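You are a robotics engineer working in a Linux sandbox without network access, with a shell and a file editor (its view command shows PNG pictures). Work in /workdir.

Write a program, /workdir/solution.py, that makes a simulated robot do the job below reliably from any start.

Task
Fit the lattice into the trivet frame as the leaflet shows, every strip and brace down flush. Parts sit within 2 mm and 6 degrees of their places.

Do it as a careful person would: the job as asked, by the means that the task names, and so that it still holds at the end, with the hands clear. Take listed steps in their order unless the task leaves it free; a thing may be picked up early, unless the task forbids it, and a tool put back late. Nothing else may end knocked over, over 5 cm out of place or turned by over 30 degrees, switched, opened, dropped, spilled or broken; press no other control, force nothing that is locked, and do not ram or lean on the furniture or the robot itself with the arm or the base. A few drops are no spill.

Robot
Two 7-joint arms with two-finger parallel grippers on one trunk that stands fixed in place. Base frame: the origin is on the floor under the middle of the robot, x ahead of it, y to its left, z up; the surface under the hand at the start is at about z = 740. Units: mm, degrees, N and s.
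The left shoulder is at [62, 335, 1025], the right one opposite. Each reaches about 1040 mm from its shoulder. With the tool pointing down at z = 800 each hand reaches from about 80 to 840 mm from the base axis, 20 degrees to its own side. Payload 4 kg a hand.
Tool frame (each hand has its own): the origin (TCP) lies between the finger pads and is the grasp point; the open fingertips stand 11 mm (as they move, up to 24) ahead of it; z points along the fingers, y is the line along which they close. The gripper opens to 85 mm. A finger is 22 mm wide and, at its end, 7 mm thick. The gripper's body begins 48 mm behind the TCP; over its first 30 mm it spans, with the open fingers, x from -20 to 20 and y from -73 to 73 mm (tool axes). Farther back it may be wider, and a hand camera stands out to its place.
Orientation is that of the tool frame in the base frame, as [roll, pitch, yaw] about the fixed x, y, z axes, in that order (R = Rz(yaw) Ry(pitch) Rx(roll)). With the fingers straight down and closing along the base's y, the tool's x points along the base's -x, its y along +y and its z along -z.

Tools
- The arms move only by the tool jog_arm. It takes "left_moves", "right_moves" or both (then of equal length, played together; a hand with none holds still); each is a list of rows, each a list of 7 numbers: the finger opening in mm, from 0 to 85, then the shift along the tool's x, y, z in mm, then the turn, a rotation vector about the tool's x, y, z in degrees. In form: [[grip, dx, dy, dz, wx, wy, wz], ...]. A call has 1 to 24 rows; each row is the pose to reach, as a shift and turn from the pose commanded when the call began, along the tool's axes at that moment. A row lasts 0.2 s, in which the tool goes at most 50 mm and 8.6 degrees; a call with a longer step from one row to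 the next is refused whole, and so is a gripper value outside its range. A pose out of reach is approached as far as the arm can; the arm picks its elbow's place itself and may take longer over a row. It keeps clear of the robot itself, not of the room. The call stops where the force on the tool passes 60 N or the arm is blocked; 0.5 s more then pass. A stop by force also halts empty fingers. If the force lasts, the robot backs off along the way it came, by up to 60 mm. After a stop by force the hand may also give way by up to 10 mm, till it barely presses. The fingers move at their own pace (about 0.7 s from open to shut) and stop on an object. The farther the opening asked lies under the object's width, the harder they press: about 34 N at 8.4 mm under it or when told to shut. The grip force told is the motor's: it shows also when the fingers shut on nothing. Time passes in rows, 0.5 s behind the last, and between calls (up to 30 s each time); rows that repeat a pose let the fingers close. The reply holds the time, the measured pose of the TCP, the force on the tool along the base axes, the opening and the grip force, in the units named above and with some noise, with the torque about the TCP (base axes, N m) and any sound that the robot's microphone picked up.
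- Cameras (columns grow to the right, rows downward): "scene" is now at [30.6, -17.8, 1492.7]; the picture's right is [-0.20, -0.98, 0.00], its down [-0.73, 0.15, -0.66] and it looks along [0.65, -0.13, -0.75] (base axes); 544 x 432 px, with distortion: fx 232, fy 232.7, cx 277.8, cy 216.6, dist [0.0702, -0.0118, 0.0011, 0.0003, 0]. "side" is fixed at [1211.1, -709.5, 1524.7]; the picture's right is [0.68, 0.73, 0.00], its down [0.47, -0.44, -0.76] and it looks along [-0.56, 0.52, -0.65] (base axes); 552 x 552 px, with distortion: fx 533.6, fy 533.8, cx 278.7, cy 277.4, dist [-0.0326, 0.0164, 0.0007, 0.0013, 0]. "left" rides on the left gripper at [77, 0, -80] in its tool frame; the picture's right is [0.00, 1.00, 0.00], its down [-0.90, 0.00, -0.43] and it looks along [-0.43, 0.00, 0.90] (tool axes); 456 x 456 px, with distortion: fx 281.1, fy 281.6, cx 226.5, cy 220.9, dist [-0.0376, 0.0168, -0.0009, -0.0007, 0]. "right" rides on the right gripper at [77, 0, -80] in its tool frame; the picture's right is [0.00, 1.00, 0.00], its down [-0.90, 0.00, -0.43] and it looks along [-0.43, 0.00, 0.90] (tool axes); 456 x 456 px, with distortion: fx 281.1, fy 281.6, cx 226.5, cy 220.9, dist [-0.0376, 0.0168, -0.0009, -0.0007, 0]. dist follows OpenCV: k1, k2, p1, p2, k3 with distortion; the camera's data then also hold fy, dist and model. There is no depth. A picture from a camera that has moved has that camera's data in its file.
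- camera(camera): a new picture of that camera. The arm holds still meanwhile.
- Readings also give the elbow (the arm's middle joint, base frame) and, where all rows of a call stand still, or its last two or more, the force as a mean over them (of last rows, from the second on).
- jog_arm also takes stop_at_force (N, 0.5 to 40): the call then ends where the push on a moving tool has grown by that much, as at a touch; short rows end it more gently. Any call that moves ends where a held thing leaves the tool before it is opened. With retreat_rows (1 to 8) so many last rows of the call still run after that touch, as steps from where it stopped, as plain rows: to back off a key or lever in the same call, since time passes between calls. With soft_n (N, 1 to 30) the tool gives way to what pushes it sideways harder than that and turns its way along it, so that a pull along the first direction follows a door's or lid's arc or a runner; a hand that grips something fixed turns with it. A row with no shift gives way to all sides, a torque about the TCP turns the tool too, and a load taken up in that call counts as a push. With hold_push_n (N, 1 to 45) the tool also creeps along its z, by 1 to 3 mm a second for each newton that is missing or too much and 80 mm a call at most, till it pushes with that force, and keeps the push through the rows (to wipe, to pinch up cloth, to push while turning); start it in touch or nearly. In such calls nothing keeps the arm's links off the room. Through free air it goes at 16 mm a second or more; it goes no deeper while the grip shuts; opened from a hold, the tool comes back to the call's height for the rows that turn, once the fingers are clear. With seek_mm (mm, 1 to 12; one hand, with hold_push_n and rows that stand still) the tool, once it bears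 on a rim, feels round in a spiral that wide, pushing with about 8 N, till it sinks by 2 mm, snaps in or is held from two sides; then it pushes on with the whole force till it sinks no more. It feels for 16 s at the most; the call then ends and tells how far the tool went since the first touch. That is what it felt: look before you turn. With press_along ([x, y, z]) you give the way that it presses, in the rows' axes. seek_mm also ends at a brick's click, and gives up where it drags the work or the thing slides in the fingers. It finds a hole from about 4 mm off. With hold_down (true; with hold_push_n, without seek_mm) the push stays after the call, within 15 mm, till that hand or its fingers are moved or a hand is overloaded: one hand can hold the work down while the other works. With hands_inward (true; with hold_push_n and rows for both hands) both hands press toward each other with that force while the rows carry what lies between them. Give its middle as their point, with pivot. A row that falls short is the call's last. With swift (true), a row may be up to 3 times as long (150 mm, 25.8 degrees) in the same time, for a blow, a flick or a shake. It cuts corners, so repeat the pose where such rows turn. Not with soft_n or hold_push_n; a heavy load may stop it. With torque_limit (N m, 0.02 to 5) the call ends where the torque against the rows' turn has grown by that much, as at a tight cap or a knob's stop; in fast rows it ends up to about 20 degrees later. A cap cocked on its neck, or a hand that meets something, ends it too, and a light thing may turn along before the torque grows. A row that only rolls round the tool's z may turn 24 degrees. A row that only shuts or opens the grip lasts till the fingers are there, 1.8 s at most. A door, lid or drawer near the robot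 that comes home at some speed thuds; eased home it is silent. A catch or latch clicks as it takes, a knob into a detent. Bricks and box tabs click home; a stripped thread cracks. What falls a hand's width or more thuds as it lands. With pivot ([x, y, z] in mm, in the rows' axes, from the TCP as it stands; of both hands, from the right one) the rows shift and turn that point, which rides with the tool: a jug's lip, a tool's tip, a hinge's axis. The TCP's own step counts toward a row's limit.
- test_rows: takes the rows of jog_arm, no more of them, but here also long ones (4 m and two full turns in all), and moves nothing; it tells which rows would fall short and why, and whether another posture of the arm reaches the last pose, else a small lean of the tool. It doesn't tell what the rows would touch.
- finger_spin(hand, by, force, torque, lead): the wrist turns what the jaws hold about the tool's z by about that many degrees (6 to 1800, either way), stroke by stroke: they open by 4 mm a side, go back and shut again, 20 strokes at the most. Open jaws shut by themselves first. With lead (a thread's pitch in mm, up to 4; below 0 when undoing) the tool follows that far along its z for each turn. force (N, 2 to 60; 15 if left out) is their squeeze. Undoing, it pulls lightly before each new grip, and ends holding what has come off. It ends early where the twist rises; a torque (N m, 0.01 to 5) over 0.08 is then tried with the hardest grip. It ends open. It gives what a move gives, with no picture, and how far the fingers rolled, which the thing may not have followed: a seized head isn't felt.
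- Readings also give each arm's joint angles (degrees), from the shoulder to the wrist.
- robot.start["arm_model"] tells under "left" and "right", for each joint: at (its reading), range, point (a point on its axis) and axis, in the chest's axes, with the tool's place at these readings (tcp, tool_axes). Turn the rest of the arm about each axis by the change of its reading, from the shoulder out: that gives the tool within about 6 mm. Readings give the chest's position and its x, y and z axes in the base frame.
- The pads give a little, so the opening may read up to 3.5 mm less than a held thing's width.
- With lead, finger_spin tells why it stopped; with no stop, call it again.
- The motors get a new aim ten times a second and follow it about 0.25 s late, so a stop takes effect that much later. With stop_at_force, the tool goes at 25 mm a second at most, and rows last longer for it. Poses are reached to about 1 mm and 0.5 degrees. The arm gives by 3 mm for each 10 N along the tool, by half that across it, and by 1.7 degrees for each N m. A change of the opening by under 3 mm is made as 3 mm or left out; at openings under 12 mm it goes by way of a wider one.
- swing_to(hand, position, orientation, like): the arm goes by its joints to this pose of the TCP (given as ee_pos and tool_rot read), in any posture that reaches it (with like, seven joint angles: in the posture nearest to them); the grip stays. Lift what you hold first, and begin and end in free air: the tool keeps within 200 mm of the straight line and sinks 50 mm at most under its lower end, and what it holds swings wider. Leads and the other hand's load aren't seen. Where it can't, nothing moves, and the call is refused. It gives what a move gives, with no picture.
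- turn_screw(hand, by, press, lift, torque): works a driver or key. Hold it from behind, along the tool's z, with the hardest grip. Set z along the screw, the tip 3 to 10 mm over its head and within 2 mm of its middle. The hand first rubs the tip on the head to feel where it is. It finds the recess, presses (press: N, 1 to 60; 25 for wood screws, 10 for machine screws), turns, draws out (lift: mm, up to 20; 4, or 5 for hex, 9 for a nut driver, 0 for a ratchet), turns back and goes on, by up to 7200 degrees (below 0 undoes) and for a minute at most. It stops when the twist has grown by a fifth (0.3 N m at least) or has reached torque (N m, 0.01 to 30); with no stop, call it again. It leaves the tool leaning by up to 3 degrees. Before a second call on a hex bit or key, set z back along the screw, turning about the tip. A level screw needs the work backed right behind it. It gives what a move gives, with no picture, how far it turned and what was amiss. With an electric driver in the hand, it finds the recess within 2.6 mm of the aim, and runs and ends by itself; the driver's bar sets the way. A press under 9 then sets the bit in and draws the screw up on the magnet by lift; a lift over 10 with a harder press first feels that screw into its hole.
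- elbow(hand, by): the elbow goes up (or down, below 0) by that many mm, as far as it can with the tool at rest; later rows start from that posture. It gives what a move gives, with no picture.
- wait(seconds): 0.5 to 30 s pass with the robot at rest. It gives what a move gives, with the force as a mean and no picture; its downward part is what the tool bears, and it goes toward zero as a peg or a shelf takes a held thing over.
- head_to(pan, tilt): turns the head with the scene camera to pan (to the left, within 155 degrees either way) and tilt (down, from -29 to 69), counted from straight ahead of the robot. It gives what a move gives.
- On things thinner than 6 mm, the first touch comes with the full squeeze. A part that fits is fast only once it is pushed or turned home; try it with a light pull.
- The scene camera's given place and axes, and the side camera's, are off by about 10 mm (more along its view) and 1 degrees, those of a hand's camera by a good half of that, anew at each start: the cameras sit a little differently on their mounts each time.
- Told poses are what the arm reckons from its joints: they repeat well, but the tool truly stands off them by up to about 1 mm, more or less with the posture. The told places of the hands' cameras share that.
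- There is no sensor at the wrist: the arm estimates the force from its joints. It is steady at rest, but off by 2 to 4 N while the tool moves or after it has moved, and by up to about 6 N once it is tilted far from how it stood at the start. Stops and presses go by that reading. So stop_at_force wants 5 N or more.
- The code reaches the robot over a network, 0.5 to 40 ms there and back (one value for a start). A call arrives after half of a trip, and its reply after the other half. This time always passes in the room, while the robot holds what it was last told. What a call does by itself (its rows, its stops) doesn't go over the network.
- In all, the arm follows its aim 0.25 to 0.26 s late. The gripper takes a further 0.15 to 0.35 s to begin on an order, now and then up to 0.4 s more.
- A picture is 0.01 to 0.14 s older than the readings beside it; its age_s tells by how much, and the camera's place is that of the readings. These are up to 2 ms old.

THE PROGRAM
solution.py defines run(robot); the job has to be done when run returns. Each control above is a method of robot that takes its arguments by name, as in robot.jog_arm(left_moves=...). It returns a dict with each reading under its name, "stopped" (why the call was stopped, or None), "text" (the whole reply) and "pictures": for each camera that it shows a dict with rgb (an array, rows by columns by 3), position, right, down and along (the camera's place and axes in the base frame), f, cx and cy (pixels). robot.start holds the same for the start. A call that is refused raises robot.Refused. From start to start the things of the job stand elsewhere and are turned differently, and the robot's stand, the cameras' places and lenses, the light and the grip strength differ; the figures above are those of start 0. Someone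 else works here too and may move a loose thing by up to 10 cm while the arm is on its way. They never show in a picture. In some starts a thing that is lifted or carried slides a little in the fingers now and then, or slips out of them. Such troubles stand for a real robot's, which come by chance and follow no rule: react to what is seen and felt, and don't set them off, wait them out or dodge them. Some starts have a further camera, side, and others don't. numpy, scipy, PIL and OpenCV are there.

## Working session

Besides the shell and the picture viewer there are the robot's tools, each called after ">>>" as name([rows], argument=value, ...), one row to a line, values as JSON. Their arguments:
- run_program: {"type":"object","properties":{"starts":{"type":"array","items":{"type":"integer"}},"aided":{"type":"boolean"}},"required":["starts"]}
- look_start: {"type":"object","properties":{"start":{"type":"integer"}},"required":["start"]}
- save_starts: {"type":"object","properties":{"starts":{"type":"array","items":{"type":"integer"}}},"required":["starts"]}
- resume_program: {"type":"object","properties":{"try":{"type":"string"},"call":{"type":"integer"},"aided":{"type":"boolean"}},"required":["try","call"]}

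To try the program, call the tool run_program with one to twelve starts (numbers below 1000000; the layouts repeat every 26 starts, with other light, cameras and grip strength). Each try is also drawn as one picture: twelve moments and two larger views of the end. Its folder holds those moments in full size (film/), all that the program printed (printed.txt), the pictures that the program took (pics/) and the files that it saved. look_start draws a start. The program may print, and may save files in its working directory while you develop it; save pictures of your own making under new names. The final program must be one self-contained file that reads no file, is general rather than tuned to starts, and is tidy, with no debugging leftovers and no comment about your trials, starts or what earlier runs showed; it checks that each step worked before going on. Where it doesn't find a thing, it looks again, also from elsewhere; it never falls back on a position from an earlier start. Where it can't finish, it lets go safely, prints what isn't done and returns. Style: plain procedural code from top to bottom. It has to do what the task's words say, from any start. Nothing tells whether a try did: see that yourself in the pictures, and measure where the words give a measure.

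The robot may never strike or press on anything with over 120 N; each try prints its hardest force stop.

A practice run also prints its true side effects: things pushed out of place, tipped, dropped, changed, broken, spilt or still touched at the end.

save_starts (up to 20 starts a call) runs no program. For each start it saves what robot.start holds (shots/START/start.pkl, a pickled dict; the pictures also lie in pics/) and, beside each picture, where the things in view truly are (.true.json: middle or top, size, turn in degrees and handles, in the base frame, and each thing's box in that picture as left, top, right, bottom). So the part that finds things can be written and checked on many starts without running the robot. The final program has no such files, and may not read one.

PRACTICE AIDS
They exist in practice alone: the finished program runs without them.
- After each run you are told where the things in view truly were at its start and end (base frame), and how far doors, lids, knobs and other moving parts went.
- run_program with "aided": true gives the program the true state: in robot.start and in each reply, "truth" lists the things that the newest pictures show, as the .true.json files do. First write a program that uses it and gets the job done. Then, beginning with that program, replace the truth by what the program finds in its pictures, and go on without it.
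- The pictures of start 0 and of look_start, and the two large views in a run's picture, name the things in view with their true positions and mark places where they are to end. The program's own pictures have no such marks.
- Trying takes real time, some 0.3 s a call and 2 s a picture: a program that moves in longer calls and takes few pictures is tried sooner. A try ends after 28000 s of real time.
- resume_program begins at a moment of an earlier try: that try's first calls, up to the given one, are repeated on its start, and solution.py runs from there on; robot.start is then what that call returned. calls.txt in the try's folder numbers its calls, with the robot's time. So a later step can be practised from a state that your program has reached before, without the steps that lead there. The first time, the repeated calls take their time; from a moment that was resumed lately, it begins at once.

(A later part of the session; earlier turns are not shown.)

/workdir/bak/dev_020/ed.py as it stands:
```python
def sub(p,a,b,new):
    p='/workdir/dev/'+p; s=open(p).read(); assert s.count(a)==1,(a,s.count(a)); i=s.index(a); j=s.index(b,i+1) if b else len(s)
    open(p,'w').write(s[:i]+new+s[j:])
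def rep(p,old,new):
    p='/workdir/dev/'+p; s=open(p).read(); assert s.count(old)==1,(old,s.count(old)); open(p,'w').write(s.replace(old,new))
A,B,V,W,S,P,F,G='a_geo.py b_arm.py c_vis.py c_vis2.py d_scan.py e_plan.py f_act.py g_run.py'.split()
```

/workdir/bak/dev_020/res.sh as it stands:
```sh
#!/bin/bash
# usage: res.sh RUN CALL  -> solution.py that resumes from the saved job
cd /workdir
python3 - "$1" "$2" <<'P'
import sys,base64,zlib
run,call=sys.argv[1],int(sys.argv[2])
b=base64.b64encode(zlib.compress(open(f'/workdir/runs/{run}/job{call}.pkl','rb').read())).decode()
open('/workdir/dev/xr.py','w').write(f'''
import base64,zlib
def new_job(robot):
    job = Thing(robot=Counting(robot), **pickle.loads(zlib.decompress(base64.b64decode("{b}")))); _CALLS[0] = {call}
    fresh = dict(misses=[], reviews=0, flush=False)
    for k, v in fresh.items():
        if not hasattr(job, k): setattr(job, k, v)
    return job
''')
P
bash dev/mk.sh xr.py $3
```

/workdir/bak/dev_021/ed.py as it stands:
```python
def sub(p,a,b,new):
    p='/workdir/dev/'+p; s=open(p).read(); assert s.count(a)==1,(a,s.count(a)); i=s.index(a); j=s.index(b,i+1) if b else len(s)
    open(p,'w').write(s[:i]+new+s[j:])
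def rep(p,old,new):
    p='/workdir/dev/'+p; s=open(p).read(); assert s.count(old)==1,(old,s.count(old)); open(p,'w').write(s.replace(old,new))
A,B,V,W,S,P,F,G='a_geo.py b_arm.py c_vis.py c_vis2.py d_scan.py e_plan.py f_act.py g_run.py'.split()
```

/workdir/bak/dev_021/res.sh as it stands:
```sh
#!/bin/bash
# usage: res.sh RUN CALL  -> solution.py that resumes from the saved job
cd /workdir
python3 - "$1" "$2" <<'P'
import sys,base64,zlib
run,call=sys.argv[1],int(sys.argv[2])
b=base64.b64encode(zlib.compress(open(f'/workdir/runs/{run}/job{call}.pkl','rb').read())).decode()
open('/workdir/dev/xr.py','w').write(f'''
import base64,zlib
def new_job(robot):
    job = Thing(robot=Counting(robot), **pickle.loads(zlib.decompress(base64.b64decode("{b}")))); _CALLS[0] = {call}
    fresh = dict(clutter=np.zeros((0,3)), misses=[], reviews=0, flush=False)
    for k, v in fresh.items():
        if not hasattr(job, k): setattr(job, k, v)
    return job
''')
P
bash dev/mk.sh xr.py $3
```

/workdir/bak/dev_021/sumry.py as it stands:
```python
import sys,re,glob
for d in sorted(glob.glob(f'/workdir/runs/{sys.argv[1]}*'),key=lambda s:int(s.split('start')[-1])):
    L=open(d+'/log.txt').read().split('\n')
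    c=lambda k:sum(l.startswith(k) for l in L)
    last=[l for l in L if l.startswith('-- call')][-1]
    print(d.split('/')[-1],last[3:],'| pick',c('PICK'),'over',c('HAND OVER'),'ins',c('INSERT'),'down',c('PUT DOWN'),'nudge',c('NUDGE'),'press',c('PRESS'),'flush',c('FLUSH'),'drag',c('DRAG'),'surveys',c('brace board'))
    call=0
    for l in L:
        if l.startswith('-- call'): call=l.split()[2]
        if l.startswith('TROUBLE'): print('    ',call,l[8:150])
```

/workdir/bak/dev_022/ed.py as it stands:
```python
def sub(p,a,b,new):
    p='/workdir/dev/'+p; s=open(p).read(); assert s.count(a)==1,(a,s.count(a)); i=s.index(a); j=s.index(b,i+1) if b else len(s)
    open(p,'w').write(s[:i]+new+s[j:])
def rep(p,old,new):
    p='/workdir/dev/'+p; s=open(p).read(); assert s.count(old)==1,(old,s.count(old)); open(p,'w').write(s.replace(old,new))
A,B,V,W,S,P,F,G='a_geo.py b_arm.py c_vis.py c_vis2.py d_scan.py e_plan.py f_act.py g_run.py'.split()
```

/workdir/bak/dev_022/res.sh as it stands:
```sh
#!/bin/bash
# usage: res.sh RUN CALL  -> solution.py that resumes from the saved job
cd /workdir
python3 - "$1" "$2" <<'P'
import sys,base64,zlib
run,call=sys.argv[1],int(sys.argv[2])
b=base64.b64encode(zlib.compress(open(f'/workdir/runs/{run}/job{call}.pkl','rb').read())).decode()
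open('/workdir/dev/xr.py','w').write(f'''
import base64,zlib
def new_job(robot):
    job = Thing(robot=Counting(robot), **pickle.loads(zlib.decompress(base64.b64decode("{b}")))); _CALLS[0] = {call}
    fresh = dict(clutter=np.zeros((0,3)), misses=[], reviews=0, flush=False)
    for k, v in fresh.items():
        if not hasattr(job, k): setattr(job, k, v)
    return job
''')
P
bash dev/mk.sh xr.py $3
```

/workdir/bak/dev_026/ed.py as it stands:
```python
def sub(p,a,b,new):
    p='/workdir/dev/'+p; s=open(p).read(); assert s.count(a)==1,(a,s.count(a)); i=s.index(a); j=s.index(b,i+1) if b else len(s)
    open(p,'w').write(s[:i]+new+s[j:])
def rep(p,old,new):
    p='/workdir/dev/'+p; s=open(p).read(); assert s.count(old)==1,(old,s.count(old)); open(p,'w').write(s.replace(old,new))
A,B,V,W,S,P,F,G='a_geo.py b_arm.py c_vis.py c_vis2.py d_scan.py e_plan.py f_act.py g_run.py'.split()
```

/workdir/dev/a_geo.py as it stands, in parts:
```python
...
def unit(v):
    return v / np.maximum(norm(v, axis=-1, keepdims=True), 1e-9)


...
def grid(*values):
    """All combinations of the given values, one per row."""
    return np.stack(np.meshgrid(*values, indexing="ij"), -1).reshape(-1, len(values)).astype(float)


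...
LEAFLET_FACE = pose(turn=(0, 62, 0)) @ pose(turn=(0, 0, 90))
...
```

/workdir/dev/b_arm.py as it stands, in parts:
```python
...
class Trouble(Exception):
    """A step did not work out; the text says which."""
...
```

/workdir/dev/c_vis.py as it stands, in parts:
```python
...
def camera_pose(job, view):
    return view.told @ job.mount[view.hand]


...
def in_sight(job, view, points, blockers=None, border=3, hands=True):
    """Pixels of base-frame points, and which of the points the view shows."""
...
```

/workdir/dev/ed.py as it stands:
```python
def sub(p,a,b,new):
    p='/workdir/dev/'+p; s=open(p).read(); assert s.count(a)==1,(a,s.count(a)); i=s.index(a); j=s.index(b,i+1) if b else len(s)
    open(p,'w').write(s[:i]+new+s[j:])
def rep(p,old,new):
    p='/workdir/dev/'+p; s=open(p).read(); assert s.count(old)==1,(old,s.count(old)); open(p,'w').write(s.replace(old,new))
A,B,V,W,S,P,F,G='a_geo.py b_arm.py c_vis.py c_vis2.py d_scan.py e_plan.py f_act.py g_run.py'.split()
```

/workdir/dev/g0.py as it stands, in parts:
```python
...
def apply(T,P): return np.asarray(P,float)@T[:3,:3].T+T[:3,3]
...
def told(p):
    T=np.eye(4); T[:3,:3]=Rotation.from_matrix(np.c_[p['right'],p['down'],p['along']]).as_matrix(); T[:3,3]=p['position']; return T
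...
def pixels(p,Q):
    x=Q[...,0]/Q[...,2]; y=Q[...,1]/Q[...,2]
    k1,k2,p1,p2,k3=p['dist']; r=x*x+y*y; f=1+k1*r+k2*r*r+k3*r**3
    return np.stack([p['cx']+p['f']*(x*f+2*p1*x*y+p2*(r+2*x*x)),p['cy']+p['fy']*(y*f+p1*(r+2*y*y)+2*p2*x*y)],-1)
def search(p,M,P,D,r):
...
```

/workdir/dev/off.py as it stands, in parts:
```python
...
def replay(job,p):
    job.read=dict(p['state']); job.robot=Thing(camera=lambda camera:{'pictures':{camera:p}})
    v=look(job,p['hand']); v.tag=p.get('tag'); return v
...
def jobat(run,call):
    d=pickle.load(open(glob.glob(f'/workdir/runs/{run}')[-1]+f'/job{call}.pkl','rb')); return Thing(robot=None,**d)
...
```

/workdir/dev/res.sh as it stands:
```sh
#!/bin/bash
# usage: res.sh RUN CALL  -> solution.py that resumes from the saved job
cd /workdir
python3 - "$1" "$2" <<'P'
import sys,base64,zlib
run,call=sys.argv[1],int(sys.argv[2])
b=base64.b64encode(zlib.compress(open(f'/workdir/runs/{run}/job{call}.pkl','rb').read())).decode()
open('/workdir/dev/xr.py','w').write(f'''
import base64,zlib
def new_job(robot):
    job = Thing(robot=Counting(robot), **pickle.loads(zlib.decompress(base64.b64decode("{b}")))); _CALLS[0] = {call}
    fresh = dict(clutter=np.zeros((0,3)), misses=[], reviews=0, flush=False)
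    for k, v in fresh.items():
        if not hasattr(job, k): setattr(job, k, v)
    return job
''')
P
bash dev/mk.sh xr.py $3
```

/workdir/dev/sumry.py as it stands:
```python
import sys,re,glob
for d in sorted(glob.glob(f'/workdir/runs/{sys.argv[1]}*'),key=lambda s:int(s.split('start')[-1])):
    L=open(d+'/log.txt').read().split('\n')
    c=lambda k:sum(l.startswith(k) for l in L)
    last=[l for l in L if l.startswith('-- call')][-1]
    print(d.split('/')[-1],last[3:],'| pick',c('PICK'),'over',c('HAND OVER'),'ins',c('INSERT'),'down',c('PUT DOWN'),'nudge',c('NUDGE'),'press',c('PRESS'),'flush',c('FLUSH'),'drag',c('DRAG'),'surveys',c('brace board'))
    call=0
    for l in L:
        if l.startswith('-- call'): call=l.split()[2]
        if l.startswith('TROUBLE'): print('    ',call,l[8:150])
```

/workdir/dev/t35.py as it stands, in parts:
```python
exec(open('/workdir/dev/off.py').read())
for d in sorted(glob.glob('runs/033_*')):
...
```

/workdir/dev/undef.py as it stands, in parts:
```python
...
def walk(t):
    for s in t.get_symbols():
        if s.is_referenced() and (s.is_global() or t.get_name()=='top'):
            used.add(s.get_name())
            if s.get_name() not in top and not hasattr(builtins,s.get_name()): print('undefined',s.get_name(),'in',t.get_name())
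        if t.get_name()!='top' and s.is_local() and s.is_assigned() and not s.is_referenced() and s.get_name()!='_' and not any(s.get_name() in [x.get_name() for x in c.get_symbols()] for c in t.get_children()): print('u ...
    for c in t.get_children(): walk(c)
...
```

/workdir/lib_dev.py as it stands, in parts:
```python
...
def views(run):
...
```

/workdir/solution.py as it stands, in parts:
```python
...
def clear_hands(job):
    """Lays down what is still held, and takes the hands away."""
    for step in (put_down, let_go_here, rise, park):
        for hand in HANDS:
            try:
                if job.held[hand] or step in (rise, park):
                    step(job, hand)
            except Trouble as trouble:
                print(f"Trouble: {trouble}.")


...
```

>>> run_program(starts=[8,19,31,12,18])

```text
start 8: the program ran to its end; ended at 1696 s after 1184 calls; force stops 0; side effects: none; picture: runs/034_start8/film.png
truly, at the start (base frame, mm): trivet frame middle [709.0, 32.0, 754.0], turned -2.0 degrees; bearer strip middle [755.0, -245.0, 760.0], turned 90.0 degrees; cross strip middle [623.0, -245.0, 760.0], turned 90.0 degrees; bearer strip middle [711.0, -245.0, 760.0], turned 90.0 degrees; cross strip middle [579.0, -245.0, 760.0], turned 90.0 degrees; bearer strip middle [667.0, -245.0, 760.0], turned 90.0 degrees; cross strip middle [535.0, -245.0, 760.0], turned 90.0 degrees; cherry brace middle [735.0, 242.0, 760.0], turned 90.0 degrees; cherry brace middle [622.0, 266.0, 760.0], turned -130.0 degrees; cherry brace middle [679.0, 405.0, 742.0], turned 179.0 degrees; cherry brace middle [562.0, 195.0, 760.0], turned 18.0 degrees; cherry brace middle [717.0, 348.0, 760.0], turned -73.0 degrees; cherry brace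 middle [785.0, 342.0, 749.0], turned 67.0 degrees; cherry brace middle [606.0, 318.0, 760.0], turned -134.0 degrees; cherry brace middle [589.0, 382.0, 760.0], turned -100.0 degrees; trivet leaflet middle [397.0, 104.0, 873.0], turned 93.0 degrees
truly, at the end (base frame, mm): trivet frame middle [706.0, 32.0, 754.0], turned -3.0 degrees; bearer strip middle [706.0, 32.0, 759.0], turned -3.0 degrees; cross strip middle [660.0, 34.0, 759.0], turned -93.0 degrees; bearer strip middle [704.0, -14.0, 759.0], turned 177.0 degrees; cross strip middle [706.0, 32.0, 759.0], turned 87.0 degrees; bearer strip middle [708.0, 78.0, 759.0], turned 177.0 degrees; cross strip middle [752.0, 30.0, 759.0], turned 87.0 degrees; cherry brace middle [639.0, 58.0, 759.0], turned 43.0 degrees; cherry brace middle [679.0, -36.0, 759.0], turned 132.0 degrees; cherry brace middle [776.0, 52.0, 759.0], turned -48.0 degrees; cherry brace middle [636.0, 13.0, 759.0], turned 132.0 degrees; cherry brace middle [725.0, -37.0, 759.0], turned -138.0 degrees; cherry brace middle [732.0, 100.0, 759.0], turned -48.0 degrees; cherry brace middle [687.0, 102.0, 759.0], turned -138.0 degrees; cherry brace middle [774.0, 6.0, 759.0], turned -138.0 degrees; blue cloth middle [377.0, 458.0, 759.0], its own corners [[423.0, 411.0, 741.0], [466.0, 482.0, 759.0], [284.0, 501.0, 741.0], [287.0, 357.0, 741.0]], 27% lying open
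Trouble: test drop.
Trouble: test drop.
Trouble: test drop.
Trouble: test drop.
Trouble: test drop.
Trouble: test drop.
Trouble: test drop.
Done: all strips and braces sit flush in the frame.

start 19: the program ran to its end; ended at 1602 s after 1143 calls; force stops 0; side effects: none; picture: runs/034_start19/film.png
truly, at the start (base frame, mm): trivet frame middle [759.0, -130.0, 754.0], turned -164.0 degrees; bearer strip middle [755.0, -395.0, 760.0], turned 90.0 degrees; cross strip middle [608.0, -410.0, 760.0], turned -91.0 degrees; bearer strip middle [711.0, -395.0, 760.0], turned 90.0 degrees; cross strip middle [579.0, -395.0, 760.0], turned 90.0 degrees; bearer strip middle [667.0, -395.0, 760.0], turned 90.0 degrees; cross strip middle [534.0, -349.0, 760.0], turned -91.0 degrees; cherry brace middle [748.0, 157.0, 760.0], turned -154.0 degrees; cherry brace middle [685.0, 92.0, 760.0], turned 90.0 degrees; cherry brace middle [609.0, 188.0, 760.0], turned 76.0 degrees; cherry brace middle [537.0, 180.0, 742.0], turned -109.0 degrees; cherry brace middle [733.0, 221.0, 760.0], turned 164.0 degrees; cherry brace middle [680.0, 147.0, 760.0], turned 12.0 degrees; cherry brace middle [635.0, 188.0, 760.0], turned 90.0 degrees; cherry brace middle [591.0, 253.0, 742.0], turned -3.0 degrees; strip board middle [645.0, -395.0, 748.0], turned 90.0 degrees
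truly, at the end (base frame, mm): trivet frame middle [755.0, -128.0, 754.0], turned -165.0 degrees; bearer strip middle [742.0, -84.0, 759.0], turned -165.0 degrees; cross strip middle [754.0, -128.0, 759.0], turned -75.0 degrees; bearer strip middle [766.0, -173.0, 759.0], turned -165.0 degrees; cross strip middle [710.0, -140.0, 759.0], turned 105.0 degrees; bearer strip middle [754.0, -128.0, 759.0], turned -165.0 degrees; cross strip middle [799.0, -116.0, 759.0], turned -75.0 degrees; cherry brace middle [815.0, -88.0, 759.0], turned 150.0 degrees; cherry brace middle [694.0, -168.0, 759.0], turned -30.0 degrees; cherry brace middle [682.0, -125.0, 759.0], turned 60.0 degrees; cherry brace middle [795.0, -189.0, 759.0], turned 60.0 degrees; cherry brace middle [750.0, -201.0, 759.0], turned -31.0 degrees; cherry brace middle [714.0, -68.0, 759.0], turned 60.0 degrees; cherry brace middle [759.0, -56.0, 759.0], turned -30.0 degrees; cherry brace middle [827.0, -133.0, 759.0], turned 60.0 degrees; strip board middle [645.0, -395.0, 748.0], turned 90.0 degrees
Trouble: test drop.
Trouble: test drop.
Trouble: test drop.
Trouble: test drop.
Trouble: test drop.
Trouble: test drop.
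Trouble: test drop.
Done: all strips and braces sit flush in the frame.

start 31: the program ran to its end; ended at 1709 s after 1260 calls; force stops 0; side effects: none; picture: runs/034_start31/film.png
truly, at the start (base frame, mm): trivet frame middle [687.0, -30.0, 754.0], turned 76.0 degrees; bearer strip middle [755.0, -295.0, 760.0], turned 90.0 degrees; cross strip middle [623.0, -295.0, 760.0], turned 90.0 degrees; bearer strip middle [711.0, -295.0, 760.0], turned 90.0 degrees; cross strip middle [579.0, -295.0, 760.0], turned 90.0 degrees; bearer strip middle [667.0, -295.0, 760.0], turned 90.0 degrees; cross strip middle [535.0, -295.0, 760.0], turned 90.0 degrees; cherry brace middle [732.0, 345.0, 760.0], turned 97.0 degrees; cherry brace middle [676.0, 205.0, 760.0], turned 86.0 degrees; cherry brace middle [627.0, 208.0, 760.0], turned 86.0 degrees; cherry brace middle [570.0, 170.0, 760.0], turned -25.0 degrees; cherry brace middle [785.0, 305.0, 749.0], turned -129.0 degrees; cherry brace middle [678.0, 334.0, 760.0], turned 3.0 degrees; cherry brace middle [662.0, 278.0, 760.0], turned 73.0 degrees; cherry brace middle [545.0, 354.0, 742.0], turned 74.0 degrees; trivet leaflet middle [399.0, 65.0, 873.0], turned 94.0 degrees
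truly, at the end (base frame, mm): trivet frame middle [683.0, -25.0, 754.0], turned 75.0 degrees; bearer strip middle [639.0, -14.0, 759.0], turned -105.0 degrees; cross strip middle [695.0, 19.0, 759.0], turned -14.0 degrees; bearer strip middle [683.0, -25.0, 759.0], turned -105.0 degrees; cross strip middle [672.0, -70.0, 759.0], turned 165.0 degrees; bearer strip middle [728.0, -37.0, 759.0], turned 75.0 degrees; cross strip middle [683.0, -25.0, 759.0], turned 165.0 degrees; cherry brace middle [611.0, -30.0, 759.0], turned 121.0 degrees; cherry brace middle [644.0, -87.0, 759.0], turned 120.0 degrees; cherry brace middle [688.0, -98.0, 759.0], turned -150.0 degrees; cherry brace middle [622.0, 14.0, 759.0], turned 30.0 degrees; cherry brace middle [723.0, 36.0, 759.0], turned 121.0 degrees; cherry brace middle [679.0, 47.0, 759.0], turned -149.0 degrees; cherry brace middle [744.0, -65.0, 759.0], turned -150.0 degrees; cherry brace middle [756.0, -21.0, 759.0], turned 121.0 degrees; blue cloth middle [377.0, 408.0, 759.0], its own corners [[423.0, 361.0, 741.0], [466.0, 432.0, 759.0], [284.0, 451.0, 741.0], [287.0, 307.0, 741.0]], 27% lying open
Trouble: test drop.
Trouble: a part slipped out of the left hand.
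Trouble: test drop.
Trouble: test drop.
Trouble: a part slipped out of the left hand.
Trouble: test drop.
Trouble: test drop.
Trouble: test drop.
Trouble: test drop.
Trouble: the brace has slid too far in the fingers.
Done: all strips and braces sit flush in the frame.

start 12: the program ran to its end; ended at 1684 s after 1236 calls; force stops 0; side effects: none; picture: runs/034_start12/film.png
truly, at the start (base frame, mm): trivet frame middle [689.0, -53.0, 754.0], turned -12.0 degrees; bearer strip middle [755.0, -345.0, 760.0], turned 90.0 degrees; cross strip middle [670.0, -212.0, 749.0], turned 5.0 degrees; bearer strip middle [711.0, -345.0, 760.0], turned 90.0 degrees; cross strip middle [579.0, -345.0, 760.0], turned 90.0 degrees; bearer strip middle [667.0, -345.0, 760.0], turned 90.0 degrees; cross strip middle [535.0, -345.0, 760.0], turned 90.0 degrees; cherry brace middle [717.0, 160.0, 760.0], turned 107.0 degrees; cherry brace middle [687.0, 274.0, 760.0], turned 152.0 degrees; cherry brace middle [635.0, 142.0, 760.0], turned 90.0 degrees; cherry brace middle [561.0, 91.0, 760.0], turned 3.0 degrees; cherry brace middle [759.0, 252.0, 760.0], turned -46.0 degrees; cherry brace middle [654.0, 198.0, 760.0], turned -88.0 degrees; cherry brace middle [615.0, 303.0, 749.0], turned -23.0 degrees; cherry brace middle [529.0, 288.0, 742.0], turned -43.0 degrees; trivet leaflet middle [392.0, -40.0, 873.0], turned 92.0 degrees
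truly, at the end (base frame, mm): trivet frame middle [684.0, -52.0, 754.0], turned -11.0 degrees; bearer strip middle [675.0, -97.0, 759.0], turned -11.0 degrees; cross strip middle [684.0, -52.0, 759.0], turned 79.0 degrees; bearer strip middle [684.0, -52.0, 759.0], turned -11.0 degrees; cross strip middle [639.0, -43.0, 759.0], turned -101.0 degrees; bearer strip middle [693.0, -7.0, 759.0], turned -11.0 degrees; cross strip middle [729.0, -61.0, 759.0], turned 79.0 degrees; cherry brace middle [612.0, -61.0, 759.0], turned -55.0 degrees; cherry brace middle [720.0, 12.0, 759.0], turned 123.0 degrees; cherry brace middle [620.0, -16.0, 759.0], turned 34.0 degrees; cherry brace middle [648.0, -115.0, 759.0], turned -57.0 degrees; cherry brace middle [748.0, -88.0, 759.0], turned -146.0 degrees; cherry brace middle [675.0, 20.0, 759.0], turned -145.0 degrees; cherry brace middle [756.0, -43.0, 759.0], turned -56.0 degrees; cherry brace middle [694.0, -123.0, 759.0], turned -147.0 degrees; blue cloth middle [377.0, 358.0, 759.0], its own corners [[423.0, 311.0, 741.0], [466.0, 382.0, 759.0], [284.0, 401.0, 741.0], [287.0, 257.0, 741.0]], 27% lying open
Trouble: a part slipped out of the right hand.
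Trouble: test drop.
Trouble: test drop.
Trouble: test drop.
Trouble: test drop.
Trouble: test drop.
Trouble: the brace has slid too far in the fingers.
Trouble: a part slipped out of the left hand.
Trouble: test drop.
Trouble: test drop.
Done: all strips and braces sit flush in the frame.

start 18: the program ran to its end; ended at 2005 s after 1386 calls; force stops 0; side effects: none; picture: runs/034_start18/film.png
truly, at the start (base frame, mm): trivet frame middle [790.0, 6.0, 754.0], turned 82.0 degrees; bearer strip middle [755.0, -245.0, 760.0], turned 90.0 degrees; cross strip middle [623.0, -245.0, 760.0], turned 90.0 degrees; bearer strip middle [711.0, -245.0, 760.0], turned 90.0 degrees; cross strip middle [493.0, -322.0, 743.0], turned -95.0 degrees; bearer strip middle [667.0, -245.0, 760.0], turned 90.0 degrees; cross strip middle [535.0, -245.0, 760.0], turned 90.0 degrees; cherry brace middle [788.0, 267.0, 742.0], turned -53.0 degrees; cherry brace middle [685.0, 242.0, 760.0], turned 90.0 degrees; cherry brace middle [635.0, 242.0, 760.0], turned 90.0 degrees; cherry brace middle [751.0, 173.0, 749.0], turned -77.0 degrees; cherry brace middle [634.0, 412.0, 742.0], turned 32.0 degrees; cherry brace middle [779.0, 375.0, 742.0], turned 108.0 degrees; cherry brace middle [636.0, 292.0, 760.0], turned -175.0 degrees; cherry brace middle [588.0, 376.0, 760.0], turned 83.0 degrees; brace board middle [660.0, 290.0, 748.0], turned 90.0 degrees
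truly, at the end (base frame, mm): trivet frame middle [783.0, 5.0, 754.0], turned 81.0 degrees; bearer strip middle [738.0, 12.0, 759.0], turned -99.0 degrees; cross strip middle [783.0, 5.0, 759.0], turned 171.0 degrees; bearer strip middle [783.0, 5.0, 759.0], turned -99.0 degrees; cross strip middle [790.0, 51.0, 759.0], turned 171.0 degrees; bearer strip middle [829.0, -2.0, 759.0], turned -99.0 degrees; cross strip middle [776.0, -41.0, 759.0], turned 172.0 degrees; cherry brace middle [771.0, 77.0, 759.0], turned 37.0 degrees; cherry brace middle [795.0, -67.0, 759.0], turned 36.0 degrees; cherry brace middle [750.0, -60.0, 759.0], turned -54.0 degrees; cherry brace middle [816.0, 70.0, 759.0], turned 127.0 degrees; cherry brace middle [719.0, 38.0, 759.0], turned 37.0 degrees; cherry brace middle [855.0, 18.0, 759.0], turned -53.0 degrees; cherry brace middle [711.0, -8.0, 759.0], turned 126.0 degrees; cherry brace middle [848.0, -28.0, 759.0], turned -144.0 degrees; blue cloth middle [377.0, 458.0, 759.0], its own corners [[423.0, 411.0, 741.0], [466.0, 482.0, 759.0], [284.0, 501.0, 741.0], [287.0, 357.0, 741.0]], 27% lying open
Trouble: test drop.
Trouble: test drop.
Trouble: test drop.
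Trouble: test drop.
Trouble: test drop.
Trouble: the brace does not sit in the fingers as it should.
Trouble: a part slipped out of the right hand.
Trouble: test drop.
Trouble: test drop.
Done: all strips and braces sit flush in the frame.
```

```bash
cd /workdir && export OMP_NUM_THREADS=1 && python3 dev/sumry.py 034 | grep -v "test drop"; grep -h BUG runs/03*/log.txt | head; ls runs/034_start19/film; grep -n -B1 -m1 "^TESTDROP\|^INSERT" runs/034_start19/log.txt
C=$(grep -B1 -m1 "^TESTDROP\|^INSERT" runs/034_start19/log.txt | head -1 | awk '{print $3}'); echo $C
cat > dev/x25.py <<'E'

def put_down(job, hand):
    raise Trouble("no free spot (test)")
def assemble(job):
    pass
E
bash dev/res.sh 034_start19 $C x25.py
```

```text
034_start8 call 1181 t 1690.7 cpu 147 MB 255 | pick 22 over 8 ins 14 down 1 nudge 0 press 0 flush 1 drag 2 surveys 1
034_start12 call 1235 t 1679.6 cpu 142 MB 246 | pick 23 over 7 ins 16 down 0 nudge 0 press 0 flush 1 drag 2 surveys 1
     326 a part slipped out of the right hand 
     912 the brace has slid too far in the fingers 
     918 a part slipped out of the left hand 
034_start18 call 1383 t 1999.2 cpu 204 MB 280 | pick 22 over 14 ins 15 down 0 nudge 1 press 0 flush 1 drag 2 surveys 2
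     970 the brace does not sit in the fingers as it should 
     976 a part slipped out of the right hand 
034_start19 call 1142 t 1598.5 cpu 134 MB 253 | pick 21 over 7 ins 14 down 0 nudge 0 press 0 flush 1 drag 2 surveys 1
034_start31 call 1259 t 1705.3 cpu 142 MB 255 | pick 24 over 9 ins 16 down 1 nudge 0 press 0 flush 1 drag 2 surveys 1
     532 a part slipped out of the left hand 
     742 a part slipped out of the left hand 
     1133 the brace has slid too far in the fingers 
00_0s.png
01_54s.png
02_100s.png
03_178s.png
04_279s.png
05_384s.png
06_585s.png
07_758s.png
08_938s.png
09_1158s.png
10_1354s.png
11_1602s.png
58--- call 176 t 286.8 cpu 46 MB 253
59:INSERT bearer right [0. 0.]
176
```

View /workdir/runs/034_start19/film.png

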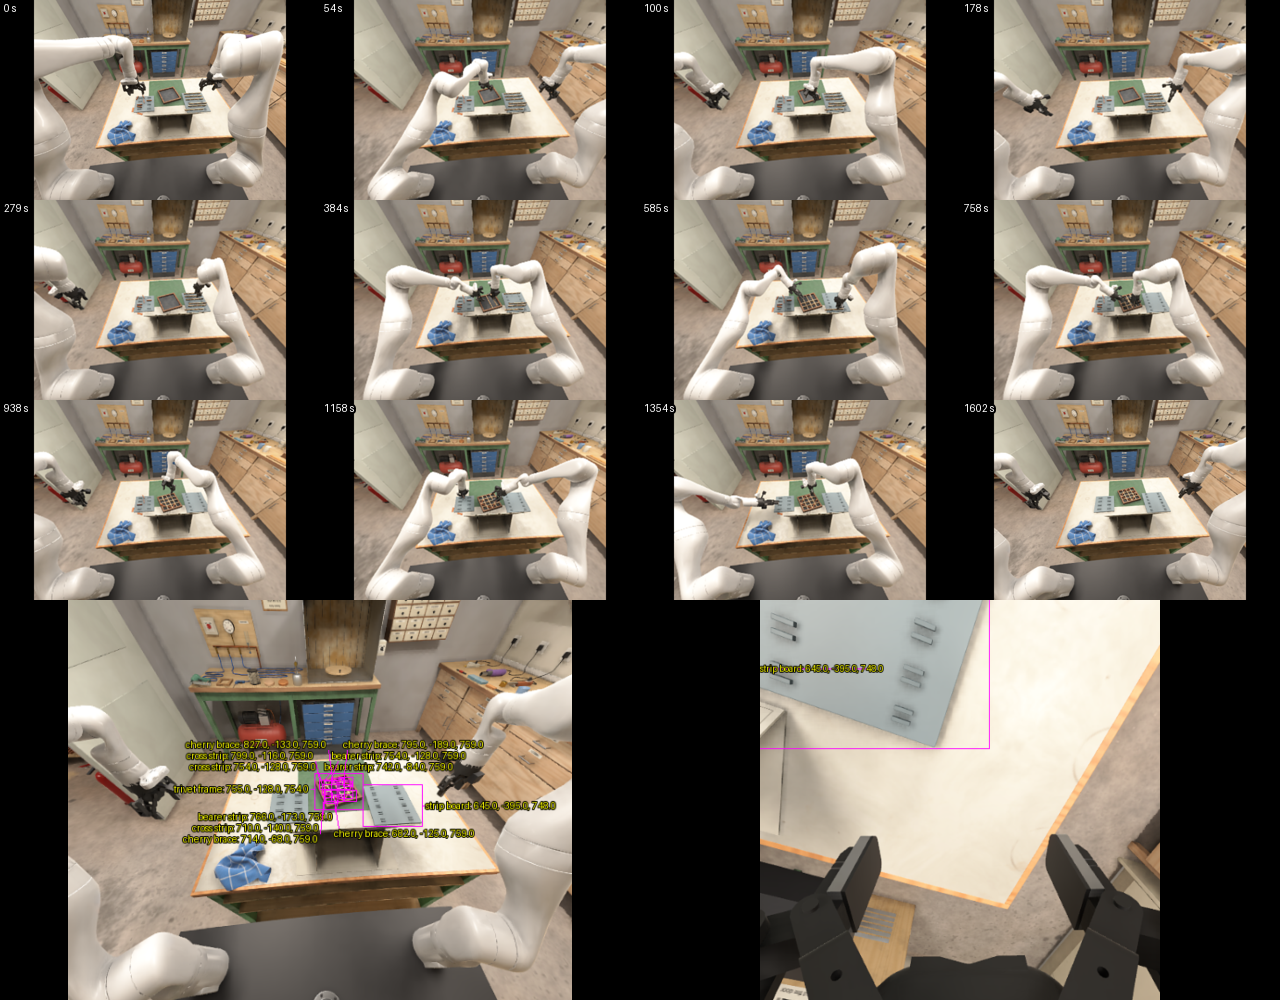

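>>> resume_program(try="034_start19", call=176)

```text
start 19: the program ran to its end; ended at 296 s after 5 calls; force stops 0; side effects: none; picture: runs/035_start19/film.png
truly, at the start (base frame, mm): trivet frame middle [759.0, -130.0, 754.0], turned -164.0 degrees; bearer strip middle [755.0, -395.0, 760.0], turned 90.0 degrees; cross strip middle [608.0, -410.0, 760.0], turned -91.0 degrees; bearer strip middle [711.0, -395.0, 760.0], turned 90.0 degrees; cross strip middle [579.0, -395.0, 760.0], turned 90.0 degrees; bearer strip middle [667.0, -395.0, 760.0], turned 90.0 degrees; cross strip middle [534.0, -349.0, 760.0], turned -91.0 degrees; cherry brace middle [748.0, 157.0, 760.0], turned -154.0 degrees; cherry brace middle [685.0, 92.0, 760.0], turned 90.0 degrees; cherry brace middle [609.0, 188.0, 760.0], turned 76.0 degrees; cherry brace middle [537.0, 180.0, 742.0], turned -109.0 degrees; cherry brace middle [733.0, 221.0, 760.0], turned 164.0 degrees; cherry brace middle [680.0, 147.0, 760.0], turned 12.0 degrees; cherry brace middle [635.0, 188.0, 760.0], turned 90.0 degrees; cherry brace middle [591.0, 253.0, 742.0], turned -3.0 degrees; strip board middle [645.0, -395.0, 748.0], turned 90.0 degrees
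truly, at the end (base frame, mm): trivet frame middle [654.0, -119.0, 754.0], turned -165.0 degrees; bearer strip middle [755.0, -395.0, 760.0], turned 90.0 degrees; cross strip middle [608.0, -410.0, 760.0], turned -91.0 degrees; bearer strip middle [711.0, -395.0, 760.0], turned 90.0 degrees; cross strip middle [579.0, -395.0, 760.0], turned 90.0 degrees; bearer strip middle [667.0, -395.0, 760.0], turned 90.0 degrees; cross strip middle [534.0, -349.0, 760.0], turned -91.0 degrees; cherry brace middle [748.0, 157.0, 760.0], turned -154.0 degrees; cherry brace middle [685.0, 92.0, 760.0], turned 90.0 degrees; cherry brace middle [609.0, 188.0, 760.0], turned 76.0 degrees; cherry brace middle [537.0, 180.0, 742.0], turned -109.0 degrees; cherry brace middle [733.0, 221.0, 760.0], turned 164.0 degrees; cherry brace middle [680.0, 147.0, 760.0], turned 12.0 degrees; cherry brace middle [635.0, 188.0, 760.0], turned 90.0 degrees; cherry brace middle [591.0, 253.0, 742.0], turned -3.0 degrees; strip board middle [645.0, -395.0, 748.0], turned 90.0 degrees
Trouble: no free spot (test).
Not done: still to fit are 3 x bearer, 3 x cross, 8 x brace.
```

```bash
cd /workdir && export OMP_NUM_THREADS=1 && python3 - <<'E'
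exec(open('/workdir/dev/off.py').read())
job=jobat('034_start19',1142); V=lib_dev.views('034_start19')
F=job.leaflet@LEAFLET_FACE
pts=apply(F,grid(np.arange(-200,201,20),np.arange(10,290,20),[0]))
lf=job.leaflet; job.leaflet=None
sc=[]
for i,p in enumerate(V[:16]):
    v=replay(job,p); sc.append(in_sight(job,v,pts)[1].mean()*max(0,unit(v.told[:3,3]-F[:3,3]-150*F[:3,1])@F[:3,2]))
i=int(np.argmax(sc)); v=replay(job,V[i])
P=apply(F,grid(np.arange(297,0,-.5),np.arange(-210,210,.5),[0])[:,[1,0,2]])
at=in_sight(job,v,P[:1])[0]; at=pixels(v,apply(inv(camera_pose(job,v)),P)).reshape(594,840,2).astype(np.float32)
im=cv2.remap(V[i]['rgb'],at[...,0],at[...,1],cv2.INTER_CUBIC)
cv2.imwrite('v.png',np.hstack([im,cv2.resize(V[-1]['rgb'],(594,594))])[...,::-1])
E
```

```text
(no output)
```

View /workdir/v.png

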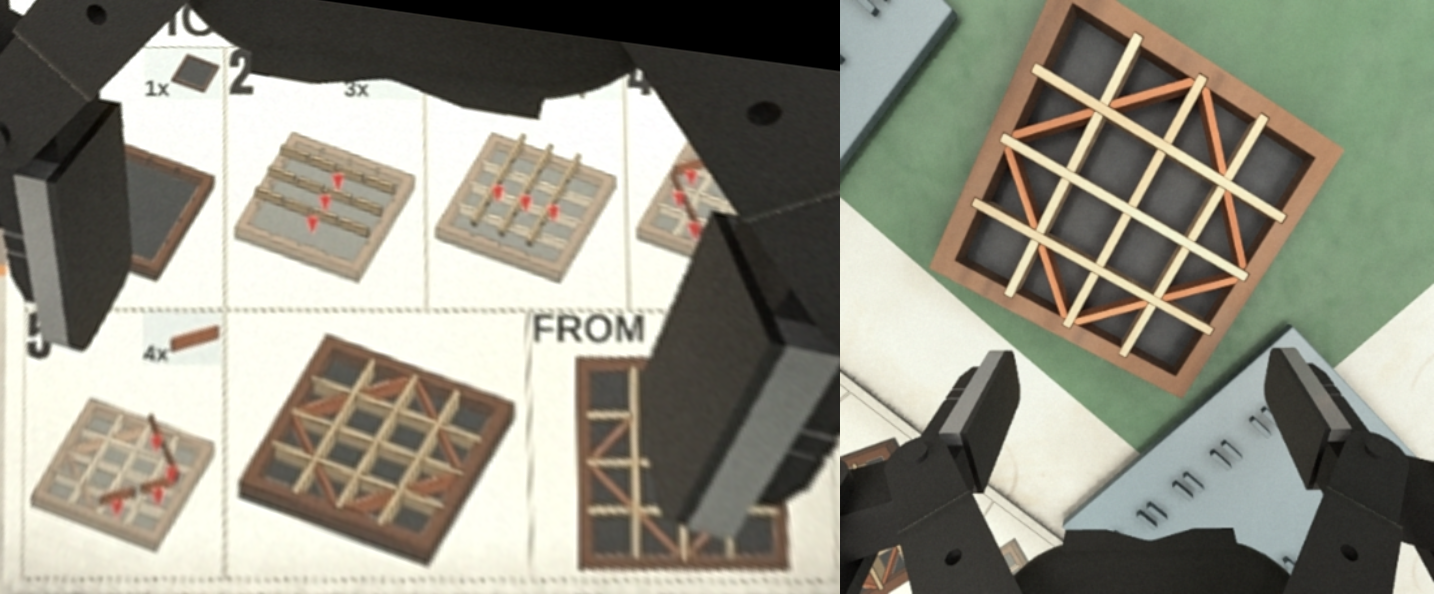

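```bash
cd /workdir && export OMP_NUM_THREADS=1 && python3 - <<'E'
exec(open('dev/ed.py').read())
rep(G,'''                    step(job, hand)
            except Trouble as trouble:''','''                    step(job, hand)
            except (Trouble, ValueError) as trouble:''')
E
cat > dev/final.py <<'E'
import glob,re,ast
src=''.join(open(f).read() for f in sorted(glob.glob('/workdir/dev/[a-h]_*.py')))
keep=[l for l in src.split('\n') if not re.match(r'\s*(log\(|checkpoint\(|trace\b|before = tool_pose)',l)]
out='\n'.join(keep).rstrip('\n')+'\n'
tree=ast.parse(out)
assert not re.search(r'(?<!np\.)\b(log|checkpoint|trace|brief)\b|\.n\b',out), re.findall(r'.*(?:(?<!np\.)\b(?:log|checkpoint|trace|brief)\b|\.n\b).*',out)
for f in ast.walk(tree):
    if isinstance(f,ast.FunctionDef):
        st={n.id for n in ast.walk(f) if isinstance(n,ast.Name) and isinstance(n.ctx,ast.Store)}|{a.arg for a in f.args.args}
        ld={n.id for n in ast.walk(f) if isinstance(n,ast.Name) and isinstance(n.ctx,ast.Load)}
        if st-ld-{'_'}: print('unused',f.name,st-ld-{'_'})
ld={n.id for n in ast.walk(tree) if isinstance(n,ast.Name) and isinstance(n.ctx,ast.Load)}
top={n.name for n in tree.body if isinstance(n,ast.FunctionDef)}|{m.id for n in tree.body if isinstance(n,ast.Assign) for t in n.targets for m in ast.walk(t) if isinstance(m,ast.Name)}
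print('unused top',top-ld)
open('/workdir/solution.py','w').write(out)
print(len(keep),'lines')
E
python3 dev/final.py; awk 'length>132{print FILENAME": "FNR": "length}' solution.py | wc -l; for f in dev/[a-h]_*.py; do awk -v f=$f 'length>132 && $0 !~ /^ *(log\(|before =)/{print substr(f,5,6)": "$0}' $f; done
```

```text
unused top {'run'}
2247 lines
12
c_vis2:         inside, beyond, beside = core * (along < half), core * (along > half + 4) * (along < half + 14), (np.abs(aside - 15) < 2.5) * (along < half)
c_vis2:         found = [edge_offsets(seen, T, 1.5) for seen in (seen_edges(job, view, shape, T, blockers) for view in views) if len(seen.points)]
c_vis2:                 job.loose.append(Thing(kind=fit.kind, pose=fit.pose, checked=False, views=nearest_views(job, views, fit.pose[:3, 3], 3)))
c_vis2:                 along, aside = np.abs(apply(inv(pose(fit.pose[:3, 3], (0, 0, heading(fit.pose)))), spots)[:, :2]).T.reshape(2, *size)
d_scan:     order = order[clearance(arm_boxes(job, hand, T[order], 85.0), np.vstack([surroundings(job), grown(other, 12)]), 20.0) > 15][:150]
d_scan:     screens = np.vstack([placed(tool_pose(job, OTHER[hand]), hand_boxes(job.read[OTHER[hand] + "_grip_width"])), leaflet_boxes(job)])
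d_scan:         for facing, direction in ((90 * s, (0.3, -0.6 * s, -1)), (0, (0, 0, -1)), (-90 * s, (0.2, 0, -1)), (180, (0.7, -0.2 * s, -1))):
e_plan:         gaps[some] = clearance(np.concatenate([placed(T[some], hand_boxes(opening)), link_boxes(job, hand, T[some])], 1), things, 4.0)
e_plan:         cost = costs[grip] + over_frame + P[:, 2, 3] / 100 - np.minimum(both, 30) / 6 + (effort(job, giver, A) + effort(job, taker, B)) / 500
f_act.:     job.held[taker] = Thing(kind=part.kind, pose=inv(grips.poses[grip]), width=grips.width[grip], passes=part.passes + 1, failures=part.failures)
f_act.:     ease = np.minimum(room_in_joints(job, hand, tilts), 10) + clearance(arm_boxes(job, hand, tilts, 6.0)[:, 7:11], leaflet_boxes(job), 20.0)
f_act.:         fits.append(fit_pose(job, views, shape, found, (0.5, 0.4, 4, 1, 2 * swing, swing / 3), blockers, about=raised(place, height)))
```

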